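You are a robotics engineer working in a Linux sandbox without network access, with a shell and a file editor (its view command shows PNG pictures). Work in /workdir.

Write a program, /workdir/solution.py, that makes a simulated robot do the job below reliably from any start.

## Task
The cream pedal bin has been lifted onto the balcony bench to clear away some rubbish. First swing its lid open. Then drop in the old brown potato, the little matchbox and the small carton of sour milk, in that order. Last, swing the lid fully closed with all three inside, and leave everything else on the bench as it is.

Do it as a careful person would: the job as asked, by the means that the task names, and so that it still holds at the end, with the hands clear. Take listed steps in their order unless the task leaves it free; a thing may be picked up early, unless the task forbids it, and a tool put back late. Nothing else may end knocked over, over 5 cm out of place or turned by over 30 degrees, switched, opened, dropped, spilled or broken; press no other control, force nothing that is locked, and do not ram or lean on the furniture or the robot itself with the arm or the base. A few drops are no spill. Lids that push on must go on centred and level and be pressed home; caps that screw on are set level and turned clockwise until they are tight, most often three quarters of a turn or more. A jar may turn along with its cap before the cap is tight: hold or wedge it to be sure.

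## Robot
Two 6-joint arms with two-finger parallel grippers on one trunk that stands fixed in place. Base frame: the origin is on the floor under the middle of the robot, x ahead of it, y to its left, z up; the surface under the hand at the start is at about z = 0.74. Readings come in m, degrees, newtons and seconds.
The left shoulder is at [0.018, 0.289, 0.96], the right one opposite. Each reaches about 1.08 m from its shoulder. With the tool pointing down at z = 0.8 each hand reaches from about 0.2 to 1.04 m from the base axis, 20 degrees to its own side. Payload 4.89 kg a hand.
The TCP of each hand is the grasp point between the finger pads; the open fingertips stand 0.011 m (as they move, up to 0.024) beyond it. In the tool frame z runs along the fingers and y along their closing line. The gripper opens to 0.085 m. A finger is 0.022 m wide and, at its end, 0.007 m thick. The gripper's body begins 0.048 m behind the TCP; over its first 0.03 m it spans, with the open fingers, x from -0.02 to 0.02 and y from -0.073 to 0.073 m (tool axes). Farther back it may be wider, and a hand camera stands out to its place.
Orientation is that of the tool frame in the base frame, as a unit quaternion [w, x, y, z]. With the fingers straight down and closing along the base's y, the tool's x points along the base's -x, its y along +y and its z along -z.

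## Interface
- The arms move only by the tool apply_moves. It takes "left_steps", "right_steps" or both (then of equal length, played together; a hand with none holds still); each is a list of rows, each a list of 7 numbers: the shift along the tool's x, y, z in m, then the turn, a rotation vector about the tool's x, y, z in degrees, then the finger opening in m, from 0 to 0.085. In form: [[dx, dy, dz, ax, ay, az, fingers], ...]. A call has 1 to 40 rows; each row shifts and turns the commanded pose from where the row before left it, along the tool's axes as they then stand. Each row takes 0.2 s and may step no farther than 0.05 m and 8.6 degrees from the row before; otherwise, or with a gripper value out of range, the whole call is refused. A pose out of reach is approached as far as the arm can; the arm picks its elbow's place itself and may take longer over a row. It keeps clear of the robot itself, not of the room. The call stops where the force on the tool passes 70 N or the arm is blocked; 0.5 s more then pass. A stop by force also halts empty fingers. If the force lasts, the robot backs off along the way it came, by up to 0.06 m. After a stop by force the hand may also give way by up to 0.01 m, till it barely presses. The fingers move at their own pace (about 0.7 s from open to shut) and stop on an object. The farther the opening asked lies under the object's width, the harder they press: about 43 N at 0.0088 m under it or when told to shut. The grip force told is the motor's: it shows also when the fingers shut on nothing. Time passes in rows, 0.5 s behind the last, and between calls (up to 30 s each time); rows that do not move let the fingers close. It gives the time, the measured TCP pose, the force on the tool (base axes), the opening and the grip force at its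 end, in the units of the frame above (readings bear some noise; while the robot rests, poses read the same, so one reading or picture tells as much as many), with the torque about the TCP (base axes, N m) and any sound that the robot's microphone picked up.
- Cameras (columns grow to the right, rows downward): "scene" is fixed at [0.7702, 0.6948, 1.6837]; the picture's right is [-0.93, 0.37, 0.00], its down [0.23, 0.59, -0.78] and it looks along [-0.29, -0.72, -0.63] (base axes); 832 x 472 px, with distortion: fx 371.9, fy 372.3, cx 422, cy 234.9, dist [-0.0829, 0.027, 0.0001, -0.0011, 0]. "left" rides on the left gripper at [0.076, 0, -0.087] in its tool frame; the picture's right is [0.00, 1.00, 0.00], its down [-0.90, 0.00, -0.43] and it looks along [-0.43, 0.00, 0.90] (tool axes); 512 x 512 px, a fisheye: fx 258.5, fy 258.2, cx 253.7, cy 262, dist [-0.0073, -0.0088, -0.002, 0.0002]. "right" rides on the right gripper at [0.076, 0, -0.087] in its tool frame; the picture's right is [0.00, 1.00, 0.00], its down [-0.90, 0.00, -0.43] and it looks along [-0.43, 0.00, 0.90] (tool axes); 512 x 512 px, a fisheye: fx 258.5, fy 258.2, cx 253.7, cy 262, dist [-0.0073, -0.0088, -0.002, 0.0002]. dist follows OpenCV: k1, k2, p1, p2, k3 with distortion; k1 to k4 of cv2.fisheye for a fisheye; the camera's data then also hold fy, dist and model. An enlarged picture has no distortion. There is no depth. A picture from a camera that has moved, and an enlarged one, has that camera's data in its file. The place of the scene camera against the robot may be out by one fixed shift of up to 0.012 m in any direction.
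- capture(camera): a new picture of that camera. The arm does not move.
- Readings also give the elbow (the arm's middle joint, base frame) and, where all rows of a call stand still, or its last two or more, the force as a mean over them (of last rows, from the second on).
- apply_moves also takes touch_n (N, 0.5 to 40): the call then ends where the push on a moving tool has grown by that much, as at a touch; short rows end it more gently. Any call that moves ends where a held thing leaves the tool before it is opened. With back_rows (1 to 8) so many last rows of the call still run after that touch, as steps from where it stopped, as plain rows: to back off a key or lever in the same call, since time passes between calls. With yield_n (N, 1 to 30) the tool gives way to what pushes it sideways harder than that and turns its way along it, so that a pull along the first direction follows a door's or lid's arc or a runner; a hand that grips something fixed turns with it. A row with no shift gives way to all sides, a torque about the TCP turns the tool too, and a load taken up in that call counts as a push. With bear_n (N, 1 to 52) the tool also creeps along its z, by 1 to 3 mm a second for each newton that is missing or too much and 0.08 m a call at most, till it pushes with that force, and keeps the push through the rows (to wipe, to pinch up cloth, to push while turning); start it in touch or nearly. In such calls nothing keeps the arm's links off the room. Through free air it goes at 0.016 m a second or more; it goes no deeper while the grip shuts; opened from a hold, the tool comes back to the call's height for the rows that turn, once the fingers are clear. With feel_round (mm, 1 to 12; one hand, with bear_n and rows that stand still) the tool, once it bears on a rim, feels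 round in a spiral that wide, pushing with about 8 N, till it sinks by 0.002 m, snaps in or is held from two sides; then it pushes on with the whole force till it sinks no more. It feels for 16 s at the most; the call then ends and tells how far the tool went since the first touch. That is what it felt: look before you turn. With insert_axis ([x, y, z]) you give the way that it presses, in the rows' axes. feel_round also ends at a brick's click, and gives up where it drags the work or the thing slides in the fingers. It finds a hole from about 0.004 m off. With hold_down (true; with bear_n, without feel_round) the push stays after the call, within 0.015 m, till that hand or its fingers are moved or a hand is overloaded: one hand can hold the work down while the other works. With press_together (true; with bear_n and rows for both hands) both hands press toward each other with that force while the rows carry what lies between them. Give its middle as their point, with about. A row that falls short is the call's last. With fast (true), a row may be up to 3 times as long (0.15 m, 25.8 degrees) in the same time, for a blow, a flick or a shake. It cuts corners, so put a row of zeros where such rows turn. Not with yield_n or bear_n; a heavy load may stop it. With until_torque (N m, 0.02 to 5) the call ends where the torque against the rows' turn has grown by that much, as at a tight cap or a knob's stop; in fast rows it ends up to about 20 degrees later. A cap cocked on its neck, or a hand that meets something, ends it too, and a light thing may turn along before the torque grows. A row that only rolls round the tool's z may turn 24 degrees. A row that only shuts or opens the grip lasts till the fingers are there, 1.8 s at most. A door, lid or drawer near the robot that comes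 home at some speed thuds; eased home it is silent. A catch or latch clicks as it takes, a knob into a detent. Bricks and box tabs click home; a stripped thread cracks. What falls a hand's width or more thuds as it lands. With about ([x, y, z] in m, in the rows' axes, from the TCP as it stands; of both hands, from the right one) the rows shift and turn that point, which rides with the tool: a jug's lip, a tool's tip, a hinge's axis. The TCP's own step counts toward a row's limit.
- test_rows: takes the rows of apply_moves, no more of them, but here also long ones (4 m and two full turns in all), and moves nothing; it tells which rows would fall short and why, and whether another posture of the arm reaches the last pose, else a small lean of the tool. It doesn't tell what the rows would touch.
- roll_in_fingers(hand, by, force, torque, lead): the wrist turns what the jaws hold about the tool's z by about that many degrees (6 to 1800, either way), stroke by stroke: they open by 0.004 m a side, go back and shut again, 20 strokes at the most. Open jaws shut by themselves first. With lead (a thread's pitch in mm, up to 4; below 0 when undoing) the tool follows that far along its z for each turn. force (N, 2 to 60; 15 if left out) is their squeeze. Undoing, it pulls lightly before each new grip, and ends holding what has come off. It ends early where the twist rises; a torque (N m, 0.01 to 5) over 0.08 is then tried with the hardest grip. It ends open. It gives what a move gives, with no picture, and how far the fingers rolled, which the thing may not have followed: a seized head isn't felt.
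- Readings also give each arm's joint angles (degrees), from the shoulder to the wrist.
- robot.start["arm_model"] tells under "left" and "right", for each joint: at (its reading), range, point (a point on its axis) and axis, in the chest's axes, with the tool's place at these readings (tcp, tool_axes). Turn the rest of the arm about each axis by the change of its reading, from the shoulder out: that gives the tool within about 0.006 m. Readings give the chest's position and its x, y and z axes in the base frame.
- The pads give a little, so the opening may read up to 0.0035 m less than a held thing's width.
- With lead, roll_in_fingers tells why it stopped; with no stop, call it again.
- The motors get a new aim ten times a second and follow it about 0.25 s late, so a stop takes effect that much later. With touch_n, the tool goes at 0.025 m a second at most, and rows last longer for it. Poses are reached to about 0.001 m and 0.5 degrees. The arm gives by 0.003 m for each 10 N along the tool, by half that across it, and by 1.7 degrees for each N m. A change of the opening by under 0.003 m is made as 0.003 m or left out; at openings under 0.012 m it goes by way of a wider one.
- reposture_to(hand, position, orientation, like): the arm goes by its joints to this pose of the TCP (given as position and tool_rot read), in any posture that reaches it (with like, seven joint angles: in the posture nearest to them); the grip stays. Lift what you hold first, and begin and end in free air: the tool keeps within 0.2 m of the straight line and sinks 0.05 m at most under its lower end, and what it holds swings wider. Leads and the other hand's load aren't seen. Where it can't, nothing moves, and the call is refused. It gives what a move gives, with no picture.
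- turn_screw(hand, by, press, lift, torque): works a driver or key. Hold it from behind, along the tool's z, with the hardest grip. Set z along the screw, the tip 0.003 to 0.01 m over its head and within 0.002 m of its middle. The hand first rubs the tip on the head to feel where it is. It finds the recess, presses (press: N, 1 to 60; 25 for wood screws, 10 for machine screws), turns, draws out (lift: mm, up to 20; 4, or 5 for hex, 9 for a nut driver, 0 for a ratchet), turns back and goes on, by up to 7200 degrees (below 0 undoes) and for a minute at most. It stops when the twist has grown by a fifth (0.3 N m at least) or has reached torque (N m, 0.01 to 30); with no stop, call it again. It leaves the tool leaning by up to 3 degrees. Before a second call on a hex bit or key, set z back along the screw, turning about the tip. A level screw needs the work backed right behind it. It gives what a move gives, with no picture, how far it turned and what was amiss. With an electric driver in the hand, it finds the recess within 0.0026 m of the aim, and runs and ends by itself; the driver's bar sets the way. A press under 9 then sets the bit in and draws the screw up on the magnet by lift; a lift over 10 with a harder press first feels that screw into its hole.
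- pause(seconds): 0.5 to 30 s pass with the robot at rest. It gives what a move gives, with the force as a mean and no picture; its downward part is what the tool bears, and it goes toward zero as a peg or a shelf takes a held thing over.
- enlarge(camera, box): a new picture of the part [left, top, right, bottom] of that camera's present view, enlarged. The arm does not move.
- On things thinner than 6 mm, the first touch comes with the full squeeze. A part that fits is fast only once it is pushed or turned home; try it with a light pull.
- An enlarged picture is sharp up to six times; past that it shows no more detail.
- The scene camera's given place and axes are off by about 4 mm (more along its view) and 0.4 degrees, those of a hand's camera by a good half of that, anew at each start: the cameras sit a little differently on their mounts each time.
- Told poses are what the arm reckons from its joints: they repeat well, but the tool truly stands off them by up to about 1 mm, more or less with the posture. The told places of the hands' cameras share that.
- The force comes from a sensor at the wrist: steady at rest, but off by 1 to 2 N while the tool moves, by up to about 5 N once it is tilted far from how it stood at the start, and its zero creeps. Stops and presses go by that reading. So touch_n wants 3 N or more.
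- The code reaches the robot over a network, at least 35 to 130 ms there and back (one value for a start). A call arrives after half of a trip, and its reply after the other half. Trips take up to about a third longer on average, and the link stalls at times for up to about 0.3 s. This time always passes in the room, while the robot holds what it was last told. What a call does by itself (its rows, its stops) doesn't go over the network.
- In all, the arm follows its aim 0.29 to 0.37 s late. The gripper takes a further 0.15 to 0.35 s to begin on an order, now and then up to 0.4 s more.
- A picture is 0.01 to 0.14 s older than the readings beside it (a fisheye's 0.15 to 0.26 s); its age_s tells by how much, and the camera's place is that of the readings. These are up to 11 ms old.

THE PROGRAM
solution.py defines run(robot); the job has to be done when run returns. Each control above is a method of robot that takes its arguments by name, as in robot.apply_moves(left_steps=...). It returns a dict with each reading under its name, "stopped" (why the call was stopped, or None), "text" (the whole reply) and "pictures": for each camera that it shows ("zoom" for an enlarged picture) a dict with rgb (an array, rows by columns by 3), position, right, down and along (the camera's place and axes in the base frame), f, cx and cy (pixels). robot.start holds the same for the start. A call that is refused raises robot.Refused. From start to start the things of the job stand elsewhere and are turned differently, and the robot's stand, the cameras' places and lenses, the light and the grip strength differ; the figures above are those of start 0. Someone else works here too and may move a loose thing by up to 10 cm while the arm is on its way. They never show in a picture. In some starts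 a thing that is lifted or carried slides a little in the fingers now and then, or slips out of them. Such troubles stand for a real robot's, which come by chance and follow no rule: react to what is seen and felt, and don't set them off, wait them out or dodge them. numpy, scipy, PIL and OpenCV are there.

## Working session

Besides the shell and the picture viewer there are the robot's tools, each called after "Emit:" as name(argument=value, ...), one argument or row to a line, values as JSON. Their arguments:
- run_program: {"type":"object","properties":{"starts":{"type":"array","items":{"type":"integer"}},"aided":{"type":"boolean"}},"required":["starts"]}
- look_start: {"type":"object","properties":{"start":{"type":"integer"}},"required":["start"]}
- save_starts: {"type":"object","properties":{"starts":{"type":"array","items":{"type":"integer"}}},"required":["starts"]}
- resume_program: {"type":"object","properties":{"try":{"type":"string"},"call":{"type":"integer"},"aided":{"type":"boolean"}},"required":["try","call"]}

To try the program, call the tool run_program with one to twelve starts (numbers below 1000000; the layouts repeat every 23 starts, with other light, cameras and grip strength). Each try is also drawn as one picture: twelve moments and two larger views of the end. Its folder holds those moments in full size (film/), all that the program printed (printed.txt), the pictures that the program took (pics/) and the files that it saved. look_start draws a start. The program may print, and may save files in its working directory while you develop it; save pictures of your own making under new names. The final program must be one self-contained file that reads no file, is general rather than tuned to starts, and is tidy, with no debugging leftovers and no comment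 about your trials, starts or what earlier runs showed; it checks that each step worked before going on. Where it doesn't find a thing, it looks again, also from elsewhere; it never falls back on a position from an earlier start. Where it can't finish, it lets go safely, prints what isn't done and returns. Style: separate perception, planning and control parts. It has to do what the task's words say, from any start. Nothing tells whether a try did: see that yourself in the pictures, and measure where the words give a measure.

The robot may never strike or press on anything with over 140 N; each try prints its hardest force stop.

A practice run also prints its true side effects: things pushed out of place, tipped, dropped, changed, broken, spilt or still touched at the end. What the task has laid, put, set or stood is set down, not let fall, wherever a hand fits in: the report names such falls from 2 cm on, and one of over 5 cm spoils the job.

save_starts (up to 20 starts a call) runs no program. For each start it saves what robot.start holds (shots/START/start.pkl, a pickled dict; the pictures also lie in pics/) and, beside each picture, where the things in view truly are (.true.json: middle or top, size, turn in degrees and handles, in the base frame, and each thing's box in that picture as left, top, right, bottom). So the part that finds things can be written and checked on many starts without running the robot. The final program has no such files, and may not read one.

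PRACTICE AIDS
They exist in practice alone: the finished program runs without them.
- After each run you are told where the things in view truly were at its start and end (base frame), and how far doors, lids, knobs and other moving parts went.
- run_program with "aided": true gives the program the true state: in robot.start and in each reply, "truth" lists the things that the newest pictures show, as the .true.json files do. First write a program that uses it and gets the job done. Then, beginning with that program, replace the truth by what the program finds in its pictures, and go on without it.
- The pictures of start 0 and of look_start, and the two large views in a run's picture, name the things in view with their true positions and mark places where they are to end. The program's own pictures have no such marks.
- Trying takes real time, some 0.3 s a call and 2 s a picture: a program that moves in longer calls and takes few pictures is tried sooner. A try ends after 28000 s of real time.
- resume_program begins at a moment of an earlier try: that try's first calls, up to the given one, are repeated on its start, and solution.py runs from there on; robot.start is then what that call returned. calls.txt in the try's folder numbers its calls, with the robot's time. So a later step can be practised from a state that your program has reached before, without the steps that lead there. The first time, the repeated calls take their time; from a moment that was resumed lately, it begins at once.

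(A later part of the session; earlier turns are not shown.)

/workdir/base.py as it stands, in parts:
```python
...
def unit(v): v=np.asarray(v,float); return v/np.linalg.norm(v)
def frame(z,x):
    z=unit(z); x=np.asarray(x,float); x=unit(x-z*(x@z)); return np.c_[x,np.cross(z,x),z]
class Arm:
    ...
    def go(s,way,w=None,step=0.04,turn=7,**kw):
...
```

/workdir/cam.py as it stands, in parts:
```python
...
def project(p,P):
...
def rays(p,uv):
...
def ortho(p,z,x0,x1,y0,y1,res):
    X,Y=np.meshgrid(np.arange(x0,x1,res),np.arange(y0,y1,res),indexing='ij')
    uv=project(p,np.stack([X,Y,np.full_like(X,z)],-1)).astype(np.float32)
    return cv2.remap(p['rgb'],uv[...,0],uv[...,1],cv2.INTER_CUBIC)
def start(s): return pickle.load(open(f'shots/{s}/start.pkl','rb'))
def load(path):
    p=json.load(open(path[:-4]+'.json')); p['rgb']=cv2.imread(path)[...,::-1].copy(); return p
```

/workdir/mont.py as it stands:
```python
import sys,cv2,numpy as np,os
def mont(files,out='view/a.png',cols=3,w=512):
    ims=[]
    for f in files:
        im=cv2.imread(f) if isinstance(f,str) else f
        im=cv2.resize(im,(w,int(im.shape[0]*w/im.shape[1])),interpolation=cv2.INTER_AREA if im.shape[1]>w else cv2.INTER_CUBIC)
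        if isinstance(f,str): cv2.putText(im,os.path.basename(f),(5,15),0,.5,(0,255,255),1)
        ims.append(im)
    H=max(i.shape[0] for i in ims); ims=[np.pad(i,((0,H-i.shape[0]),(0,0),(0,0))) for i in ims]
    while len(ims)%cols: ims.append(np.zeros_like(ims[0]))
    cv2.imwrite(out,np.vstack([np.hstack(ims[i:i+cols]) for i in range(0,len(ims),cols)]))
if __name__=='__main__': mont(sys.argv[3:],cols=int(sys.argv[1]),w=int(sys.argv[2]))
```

View /workdir/view/a.png

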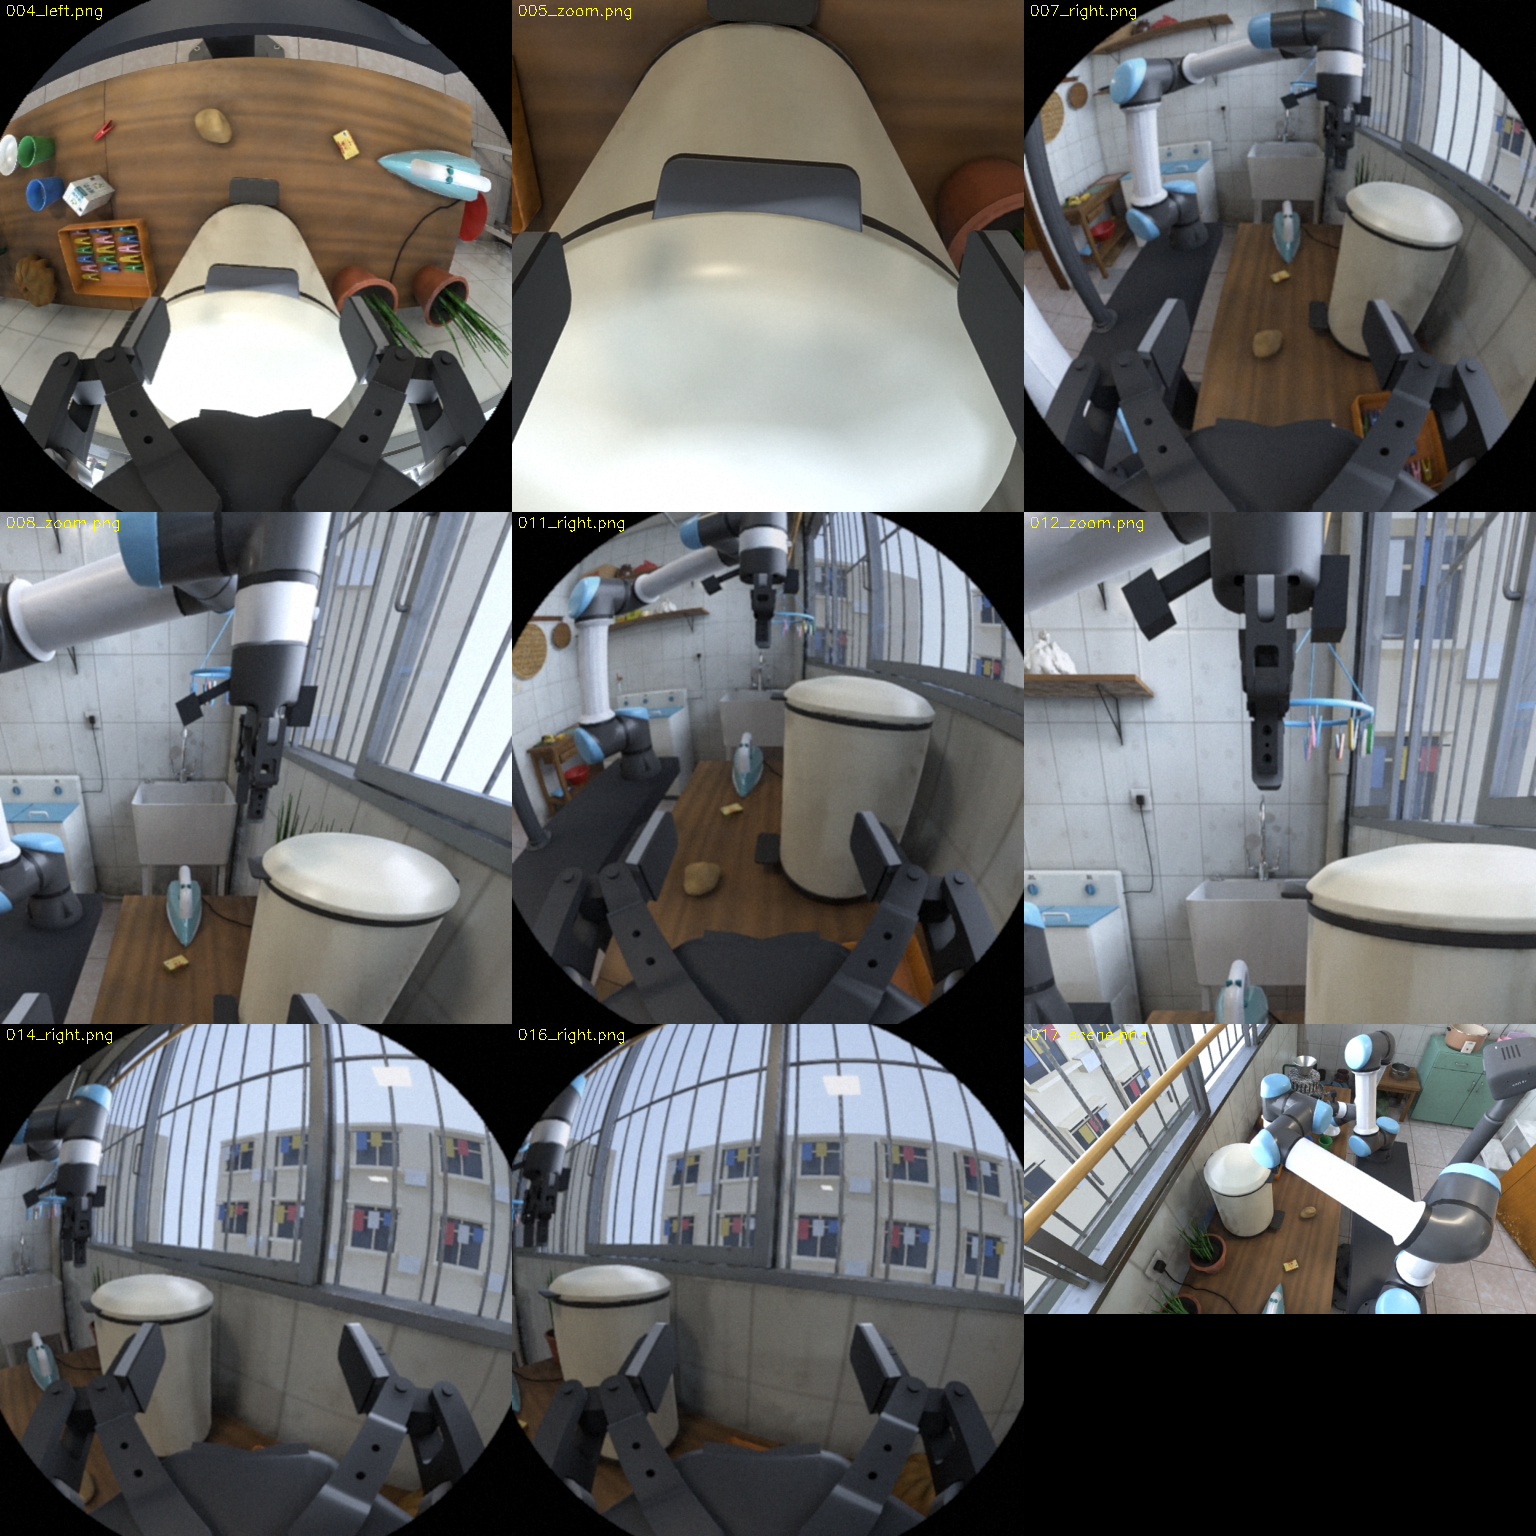

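```bash
cd /workdir; cat > m1.py <<'E'
from cam import *
from mont import mont
D='runs/003_start2/pics/'
def grid(im,a0,b0,res,step,flip=False):
    im=im[...,::-1].copy()
    for a in np.arange(np.ceil(a0/step)*step,a0+res*im.shape[0],step):
        v=int((a-a0)/res); cv2.line(im,(0,v),(im.shape[1],v),(0,160,0),1); cv2.putText(im,'%.2f'%(-a if flip else a),(2,v-2),0,.4,(0,0,255))
    for b in np.arange(np.ceil(b0/step)*step,b0+res*im.shape[1],step):
        u=int((b-b0)/res); cv2.line(im,(u,0),(u,im.shape[0]),(0,160,0),1); cv2.putText(im,'%.2f'%b,(u+2,im.shape[0]-5),0,.4,(0,0,255))
    return im
def side(p,y,x0,x1,z0,z1,res):
    Z,X=np.meshgrid(np.arange(z1,z0,-res),np.arange(x0,x1,res),indexing='ij')
    uv=project(p,np.stack([X,np.full_like(X,y),Z],-1)).astype(np.float32)
    return cv2.remap(p['rgb'],uv[...,0],uv[...,1],cv2.INTER_CUBIC)
if __name__=='__main__':
  a=grid(ortho(load(D+'005_zoom.png'),1.094,0.48,0.62,0.01,0.15,0.0002),0.48,0.01,0.0002,0.02)
  b=grid(side(load(D+'012_zoom.png'),0.08,0.38,0.68,1.05,1.35,0.0004),-1.35,0.38,0.0004,0.02,True)
  mont([a,b],cols=2,w=750)
E
python3 m1.py; python3 -c "
from cam import *
D='runs/003_start2/pics/'
# sill lower/upper edges seen in several views: print the x-z line of each
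for f,pts in [('014_right',[(400,292),(400,306)]),('016_right',[(400,279),(400,293)]),('011_right',[(450,180),(450,193)]),('007_right',[(440,168),(436,180)])]:
    p=load(D+f+'.png'); d=rays(p,pts); o=np.array(p['position'])
    print(f,o,[[round(o[2]+dd[2]/dd[0]*(x-o[0]),3) for x in (0.80,0.83,0.86)] for dd in d])
"
```

```text
014_right [ 0.3846 -0.3694  1.2331] [[np.float64(1.128), np.float64(1.12), np.float64(1.113)], [np.float64(1.106), np.float64(1.096), np.float64(1.087)]]
016_right [ 0.3619 -0.3638  1.1723] [[np.float64(1.105), np.float64(1.1), np.float64(1.096)], [np.float64(1.081), np.float64(1.075), np.float64(1.069)]]
011_right [ 0.4995 -0.3371  1.1552] [[np.float64(1.139), np.float64(1.137), np.float64(1.135)], [np.float64(1.119), np.float64(1.115), np.float64(1.111)]]
007_right [ 0.3993 -0.371   1.2898] [[np.float64(1.199), np.float64(1.192), np.float64(1.185)], [np.float64(1.168), np.float64(1.159), np.float64(1.15)]]
```

View /workdir/view/a.png

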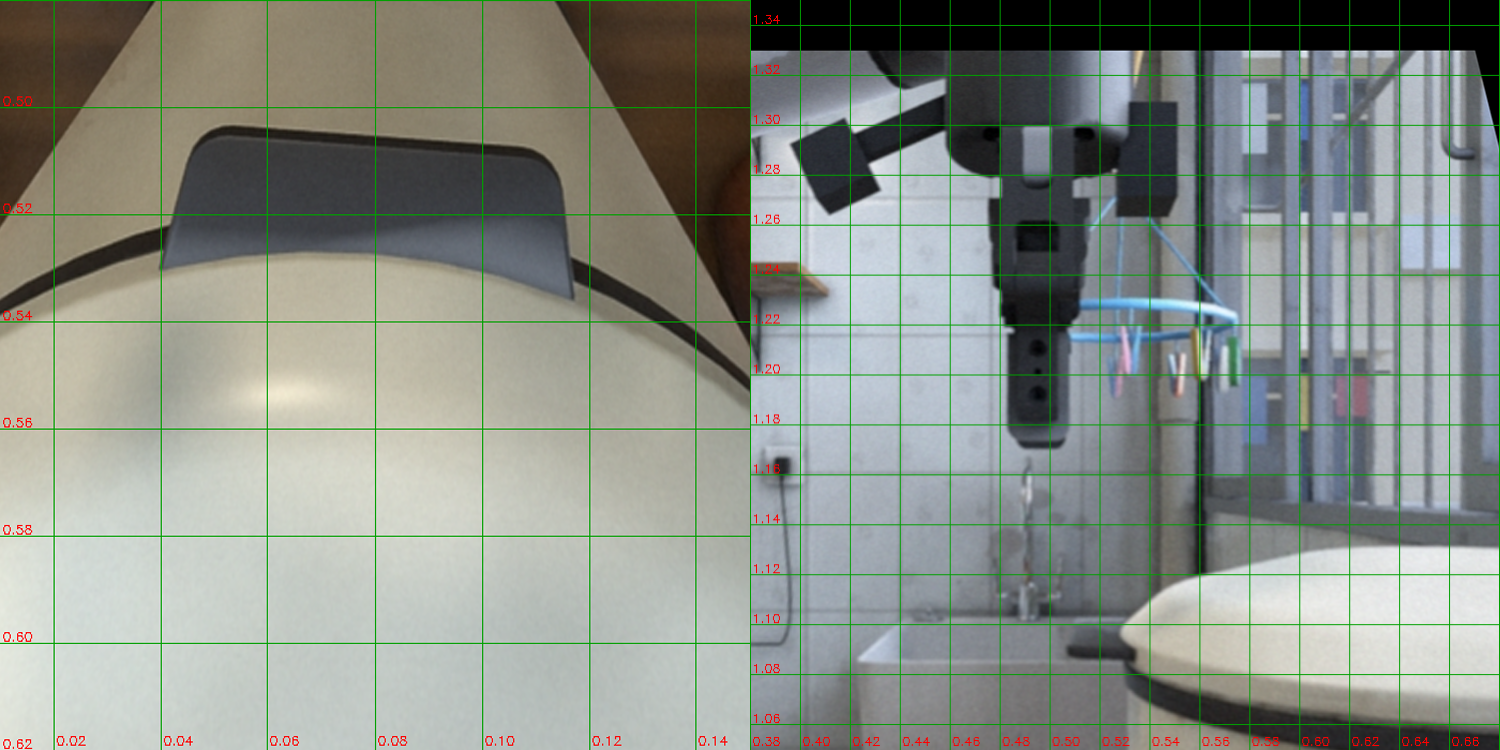

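```bash
cd /workdir; cat base.py > solution.py; cat >> solution.py <<'E'
def run(robot):
    st={'r':robot.start}; L=Arm(robot,'left',st); R=Arm(robot,'right',st)
    T={t['name']:t for t in robot.start['truth']}
    lid=T['pedal bin lid']; piv=np.array(lid['pivot']); h=np.array(lid['handles'][0])
    t=unit((h-piv)*[1,1,0]); Z=np.array([0,0,1.]); ax=np.cross(t,Z)
    def pose(ang,pitch,back=0):
        a=np.radians(ang); p=np.radians(pitch)
        P=piv+Rot.from_rotvec(ax*a).apply(t*0.265+Z*0.002)
        z=-(t*np.cos(p)+Z*np.sin(p)); x=-t*np.sin(p)+Z*np.cos(p)
        return P-z*(0.004+back),frame(z,x)
    def rep(tag,r,s='right'):
        tr=robot.capture(camera='scene')['truth']
        print(tag,r[s+'_position'],r[s+'_ft_force'],r[s+'_wrist_torque'],r[s+'_width'],r[s+'_grasp_force'],r['stopped'],[(x.get('now'),x['centre']) for x in tr if 'bin' in x['name']],[l for l in r['text'].split('\n') if 'sound' in l or 'reach' in l or 'hear' in l])
    D=frame([0,0,-1],[-1,0,0])
    L.go([([0.3,0.45,1.3],D)])
    R.go([([0.4,-0.15,1.25],D)])
    r=R.go([pose(0,45,0.08)]); rep('pre',r); robot.capture(camera='right')
    r=R.go([pose(0,45)],step=0.01); rep('at',r); robot.capture(camera='right')
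    r=R.go([pose(0,45)]*6,w=0.062); rep('grip',r); robot.capture(camera='right')
    for a0,a1 in [(0,2),(2,10),(10,30),(30,60),(60,80),(80,92)]:
        r=R.go([pose(a,45-a*0.25) for a in np.linspace(a0,a1,int(np.ceil((a1-a0)/2.5))+1)[1:]]+[pose(a1,45-a1*.25)]*3); rep(a1,r)
    robot.capture(camera='right')
    r=R.go([pose(92,22)]*5,w=0.085); rep('rel',r)
    r=R.go([pose(92,22,0.15)]); rep('away',r); robot.capture(camera='right')
    r=R.go([pose(94,22)],step=0.01); rep('at',r); robot.capture(camera='right')
    r=R.go([pose(94,22)]*6,w=0.062); rep('grip',r)
    for a0,a1 in [(94,80),(80,60),(60,30),(30,10),(10,4)]:
        r=R.go([pose(a,45-a*0.25) for a in np.linspace(a0,a1,int(np.ceil((a0-a1)/2.5))+1)[1:]]+[pose(a1,45-a1*.25)]*3); rep(a1,r)
    r=R.go([pose(4,44)]*5,w=0.085); rep('rel',r)
    r=R.go([pose(4,44,0.12)]); rep('away',r)
    F=frame([1,0,0],[0,0,1])
    R.go([([0.6,-0.3,1.2],frame([1,0,-1],[0,0,1])),([0.72,-0.3,1.2],F)],w=0.0)
    for z in [1.0,1.07,1.1,1.125,1.15,1.2,1.35]:
        R.go([([0.76,-0.3,z],F)])
        r=R.go([([0.93,-0.3,z],F)],touch_n=4,step=0.01); print('probe',z,r['right_position'],r['right_ft_force'],r['stopped'])
        R.go([([0.76,-0.3,z],F)])
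E
```

```text
(no output)
```

Emit:
run_program(
  starts=[2],
  aided=true,
)

```text
start 2: the program ran to its end; ended at 104 s after 70 calls; force stops 0; side effects: none; picture: runs/004_start2/film.png
truly, at the start (base frame, m): pedal bin lid middle [0.652, 0.069, 1.103], turned to -0.0 degrees (shut 0.0, open 94.0); potato middle [0.373, 0.003, 0.766], turned 59.0 degrees; pedal bin middle [0.653, 0.069, 0.912], turned -94.0 degrees; matches box middle [0.403, 0.267, 0.748], turned -148.0 degrees; milk box middle [0.483, -0.269, 0.795], turned 43.0 degrees
truly, at the end (base frame, m): pedal bin lid middle [0.66, 0.071, 1.103], turned to -0.0 degrees (shut 0.0, open 94.0); potato middle [0.373, 0.003, 0.766], turned 59.0 degrees; pedal bin middle [0.661, 0.07, 0.912], turned -94.0 degrees; matches box middle [0.403, 0.267, 0.748], turned -148.0 degrees; milk box middle [0.483, -0.269, 0.795], turned 43.0 degrees
truly, parts that move: pedal bin lid turns from 0 (shut) to 94 (open) degrees: -0 at the start, -0 to 94 on the way, -0 at the end; pedal turns from 0 (shut) to 6 (open) degrees: -0 at the start, -0 to -0 on the way, -0 at the end; second balcony window slides from 0 (shut) to 588 (open) mm: 0 at the start, 0 to 0 on the way, 0 at the end
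94.0, [0.806, 0.055, 1.214]), (None, [0.658, 0.061, 0.912])] []
80 [0.7298, 0.063, 1.3534] [-0.1, -1.5, 4.1] [-0.03, -0.28, -0.5] 0.0724 30.8 None [(78.8, [0.776, 0.062, 1.215]), (None, [0.662, 0.061, 0.912])] []
60 [0.6453, 0.0678, 1.3192] [0.3, -5.5, -1.2] [0.38, -0.28, -0.13] 0.0724 30.3 None [(56.6, [0.737, 0.07, 1.203]), (None, [0.669, 0.063, 0.914])] []
30 [0.5438, 0.076, 1.2275] [-5.8, -5.7, 1.1] [0.38, -0.24, -0.42] 0.0707 26.7 None [(28.3, [0.679, 0.067, 1.162]), (None, [0.657, 0.067, 0.913])] []
10 [0.5158, 0.0792, 1.1377] [-2.7, -0.5, -0.8] [0.05, -0.06, -0.37] 0.0707 26.2 None [(7.4, [0.663, 0.07, 1.119]), (None, [0.662, 0.07, 0.912])] []
4 [0.513, 0.0793, 1.1125] [-1.6, -3.4, -0.1] [0.27, 0.05, 0.17] 0.0707 25.6 None [(1.8, [0.661, 0.07, 1.107]), (None, [0.661, 0.07, 0.912])] []
rel [0.5118, 0.0814, 1.1127] [0.0, -0.2, -1.0] [0.03, -0.1, 0.03] 0.0852 0.0 None [(-0.0, [0.66, 0.071, 1.103]), (None, [0.661, 0.07, 0.912])] ['heard: thud']
away [0.4251, 0.0873, 1.1954] [0.2, 0.5, -0.6] [-0.03, -0.03, -0.03] 0.0852 0.1 None [(-0.0, [0.66, 0.071, 1.103]), (None, [0.661, 0.07, 0.912])] []
probe 1.0 [0.6486, -0.2633, 1.1471] [0.8, -0.5, -1.5] None
probe 1.07 [0.814, -0.2875, 1.0828] [1.1, -1.5, -1.2] None
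STOP stopped in row 6 (right hand): the force on the tool changed by as much as was asked; the commanded pose now lies on the row's line, as far along as the tool got
probe 1.1 [0.8256, -0.2967, 1.0887] [0.2, -1.6, -0.9] stopped in row 6 (right hand): the force on the tool changed by as much as was asked; the commanded pose now lies on the row's line, as far along as the tool got
STOP stopped in row 6 (right hand): the force on the tool changed by as much as was asked; the commanded pose now lies on the row's line, as far along as the tool got
probe 1.125 [0.8212, -0.2987, 1.1142] [0.5, -1.6, -0.7] stopped in row 6 (right hand): the force on the tool changed by as much as was asked; the commanded pose now lies on the row's line, as far along as the tool got
STOP stopped in row 6 (right hand): the force on the tool changed by as much as was asked; the commanded pose now lies on the row's line, as far along as the tool got
probe 1.15 [0.8212, -0.2995, 1.1392] [0.5, -1.2, -0.2] stopped in row 6 (right hand): the force on the tool changed by as much as was asked; the commanded pose now lies on the row's line, as far along as the tool got
probe 1.2 [0.8527, -0.2997, 1.1862] [0.7, -0.6, -0.3] None
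probe 1.35 [0.8615, -0.2997, 1.3156] [1.3, -1.8, -1.6] None
```

```bash
cd /workdir; head -12 runs/004_start2/printed.txt | cut -c1-260; python3 mont.py 3 450 $(ls runs/004_start2/pics/*right.png | grep -v 000_)
```

```text
pre [0.4545, 0.0842, 1.1497] [0.2, -0.4, -0.3] [0.03, -0.04, 0.08] 0.0852 0.1 None [(-0.0, [0.652, 0.069, 1.103]), (None, [0.653, 0.069, 0.912])] []
at [0.5107, 0.0806, 1.0945] [0.0, -0.2, -0.6] [-0.01, -0.04, 0.05] 0.0852 0.1 None [(-0.0, [0.652, 0.069, 1.103]), (None, [0.653, 0.069, 0.912])] []
grip [0.5103, 0.0805, 1.0935] [-3.5, -0.2, -1.0] [-0.23, -0.1, -0.08] 0.0748 30.7 None [(0.0, [0.652, 0.069, 1.103]), (None, [0.653, 0.069, 0.912])] []
2 [0.5106, 0.0805, 1.1028] [-6.4, -1.5, -1.4] [0.72, 0.01, -0.05] 0.0748 31.2 None [(2.1, [0.653, 0.069, 1.108]), (None, [0.653, 0.069, 0.912])] []
10 [0.5153, 0.08, 1.1401] [-1.6, 1.2, -1.1] [-0.23, -0.04, -0.15] 0.0745 31.0 None [(10.8, [0.657, 0.069, 1.127]), (None, [0.653, 0.07, 0.912])] []
30 [0.5492, 0.0776, 1.2248] [2.2, -3.3, -3.4] [0.0, 0.07, -0.26] 0.0745 31.4 None [(31.9, [0.679, 0.068, 1.168]), (None, [0.653, 0.07, 0.912])] []
60 [0.6455, 0.0701, 1.3178] [4.6, -1.1, -9.8] [-0.07, 0.17, 0.09] 0.0736 31.2 None [(63.7, [0.73, 0.064, 1.21]), (None, [0.651, 0.07, 0.913])] []
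STOP stopped in row 9 (right hand): the held thing left the tool; the commanded pose is now the measured one
80 [0.7269, 0.063, 1.3577] [0.6, 0.0, -0.4] [-0.05, -0.02, 0.02] 0.0621 0.0 stopped in row 9 (right hand): the held thing left the tool; the commanded pose is now the measured one [(83.4, [0.778, 0.055, 1.216]), (None, [0.654, 0.068, 0.912])] []
92 [0.7836, 0.0591, 1.357] [-5.0, 1.5, 1.0] [-0.03, -0.2, -0.04] 0.0632 2.3 None [(94.0, [0.802, 0.054, 1.214]), (None, [0.654, 0.058, 0.913])] []
rel [0.7876, 0.0574, 1.3537] [0.1, -0.2, -1.1] [-0.02, -0.15, 0.04] 0.0848 0.1 None [(94.0, [0.804, 0.053, 1.214]), (None, [0.656, 0.061, 0.912])] []
away [0.6466, 0.0703, 1.4115] [1.0, -0.4, -1.8] [-0.01, -0.18, 0.07] 0.0848 0.1 None [(94.0, [0.804, 0.053, 1.214]), (None, [0.656, 0.061, 0.912])] []
```

View /workdir/view/a.png

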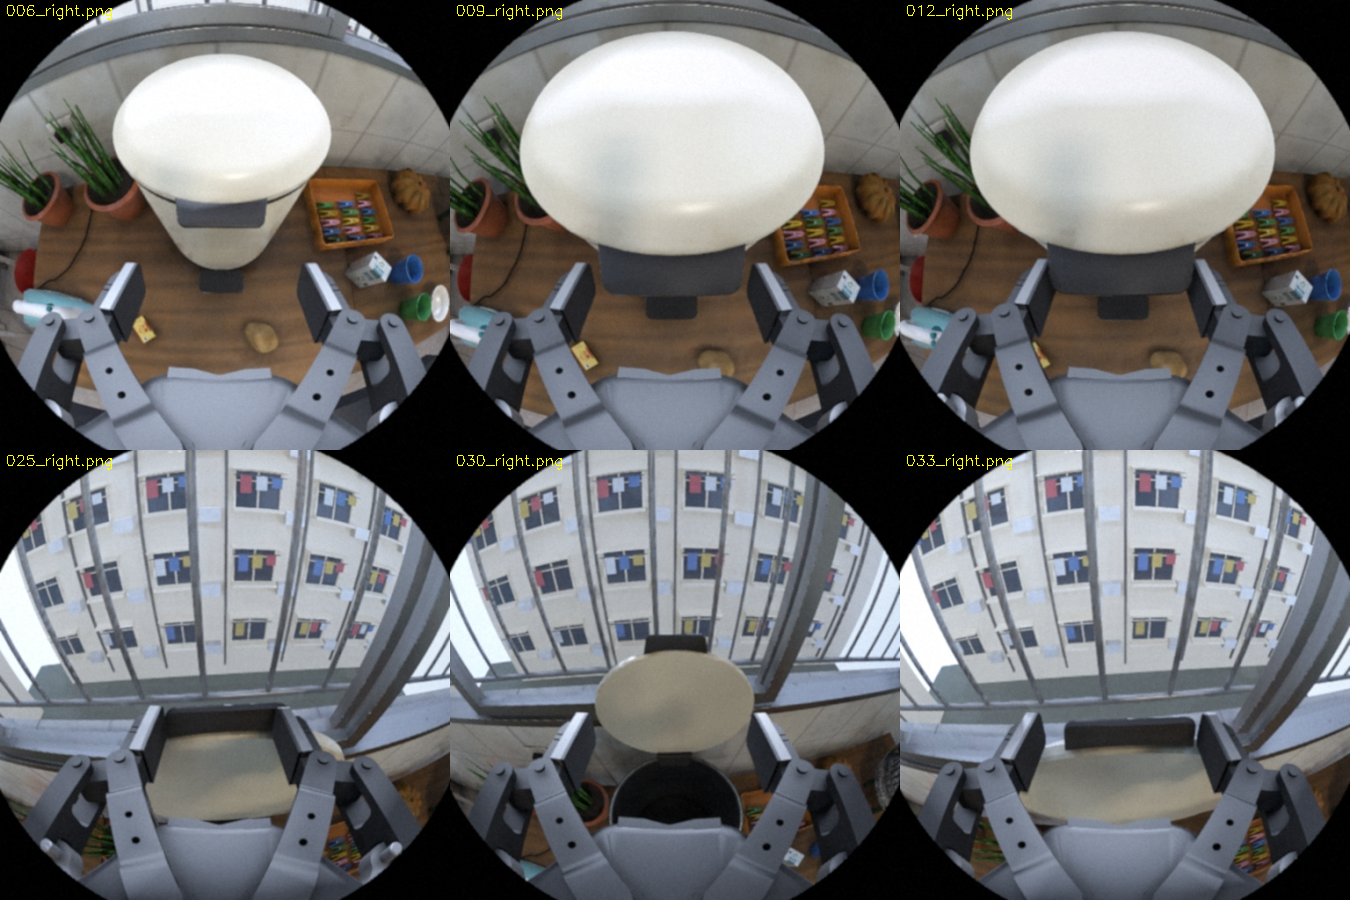

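```bash
cd /workdir; python3 -c "
from cam import *
def tri(obs):
    A=np.zeros((3,3)); b=np.zeros(3)
    for p,uv in obs:
        d=rays(p,[uv])[0]; M=np.eye(3)-np.outer(d,d); A+=M; b+=M@np.array(p['position'])
    X=np.linalg.solve(A,b); return X.round(3),[np.round(project(p,X)-uv) for p,uv in obs]
S={s:start(s)['pictures'] for s in range(8)}
print('mast base',tri([(S[0]['right'],(305,38)),(S[0]['left'],(188,42)),(S[0]['scene'],(574,258))]))
print('plate corner L',tri([(S[0]['right'],(453,137)),(S[0]['left'],(376,121)),(S[0]['scene'],(635,440))]))
print('plate corner R',tri([(S[0]['right'],(120,118)),(S[0]['left'],(48,137)),(S[0]['scene'],(447,196))]))
print('head',tri([(S[0]['scene'],(645,30)),(S[1]['scene'],(742,62)),(S[2]['scene'],(792,72)),(S[5]['scene'],(668,28)),(S[6]['scene'],(727,55)),(S[7]['scene'],(122,68))]))
"
python3 -c "
from cam import *
from mont import mont
ims=[]
for s in [1,6,7,8,13,21]:
    p=start(s)['pictures']['scene']; im=p['rgb'][...,::-1].copy()
    for z in np.arange(0.8,1.7,0.1):
        u=project(p,[-0.06,0,z]).astype(int); cv2.circle(im,tuple(map(int,u)),3,(0,0,255),-1); cv2.putText(im,'%.1f'%z,(int(u[0])+5,int(u[1])),0,.5,(0,255,0))
    ims.append(im)
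mont(ims,cols=2,w=640)
"
```

```text
mast base (array([-0.081,  0.002,  0.8  ]), [array([ 1., -2.]), array([0., 1.]), array([-1.,  0.])])
plate corner L (array([0.156, 0.564, 0.774]), [array([-1.,  0.]), array([-2.,  2.]), array([ 6., -0.])])
plate corner R (array([ 0.135, -0.58 ,  0.758]), [array([-1., -3.]), array([0., 4.]), array([1., 0.])])
head (array([-0.053,  0.003,  1.538]), [array([-5., -2.]), array([3., 4.]), array([5., 4.]), array([-2.,  1.]), array([ 6., -5.]), array([4., 2.])])
```

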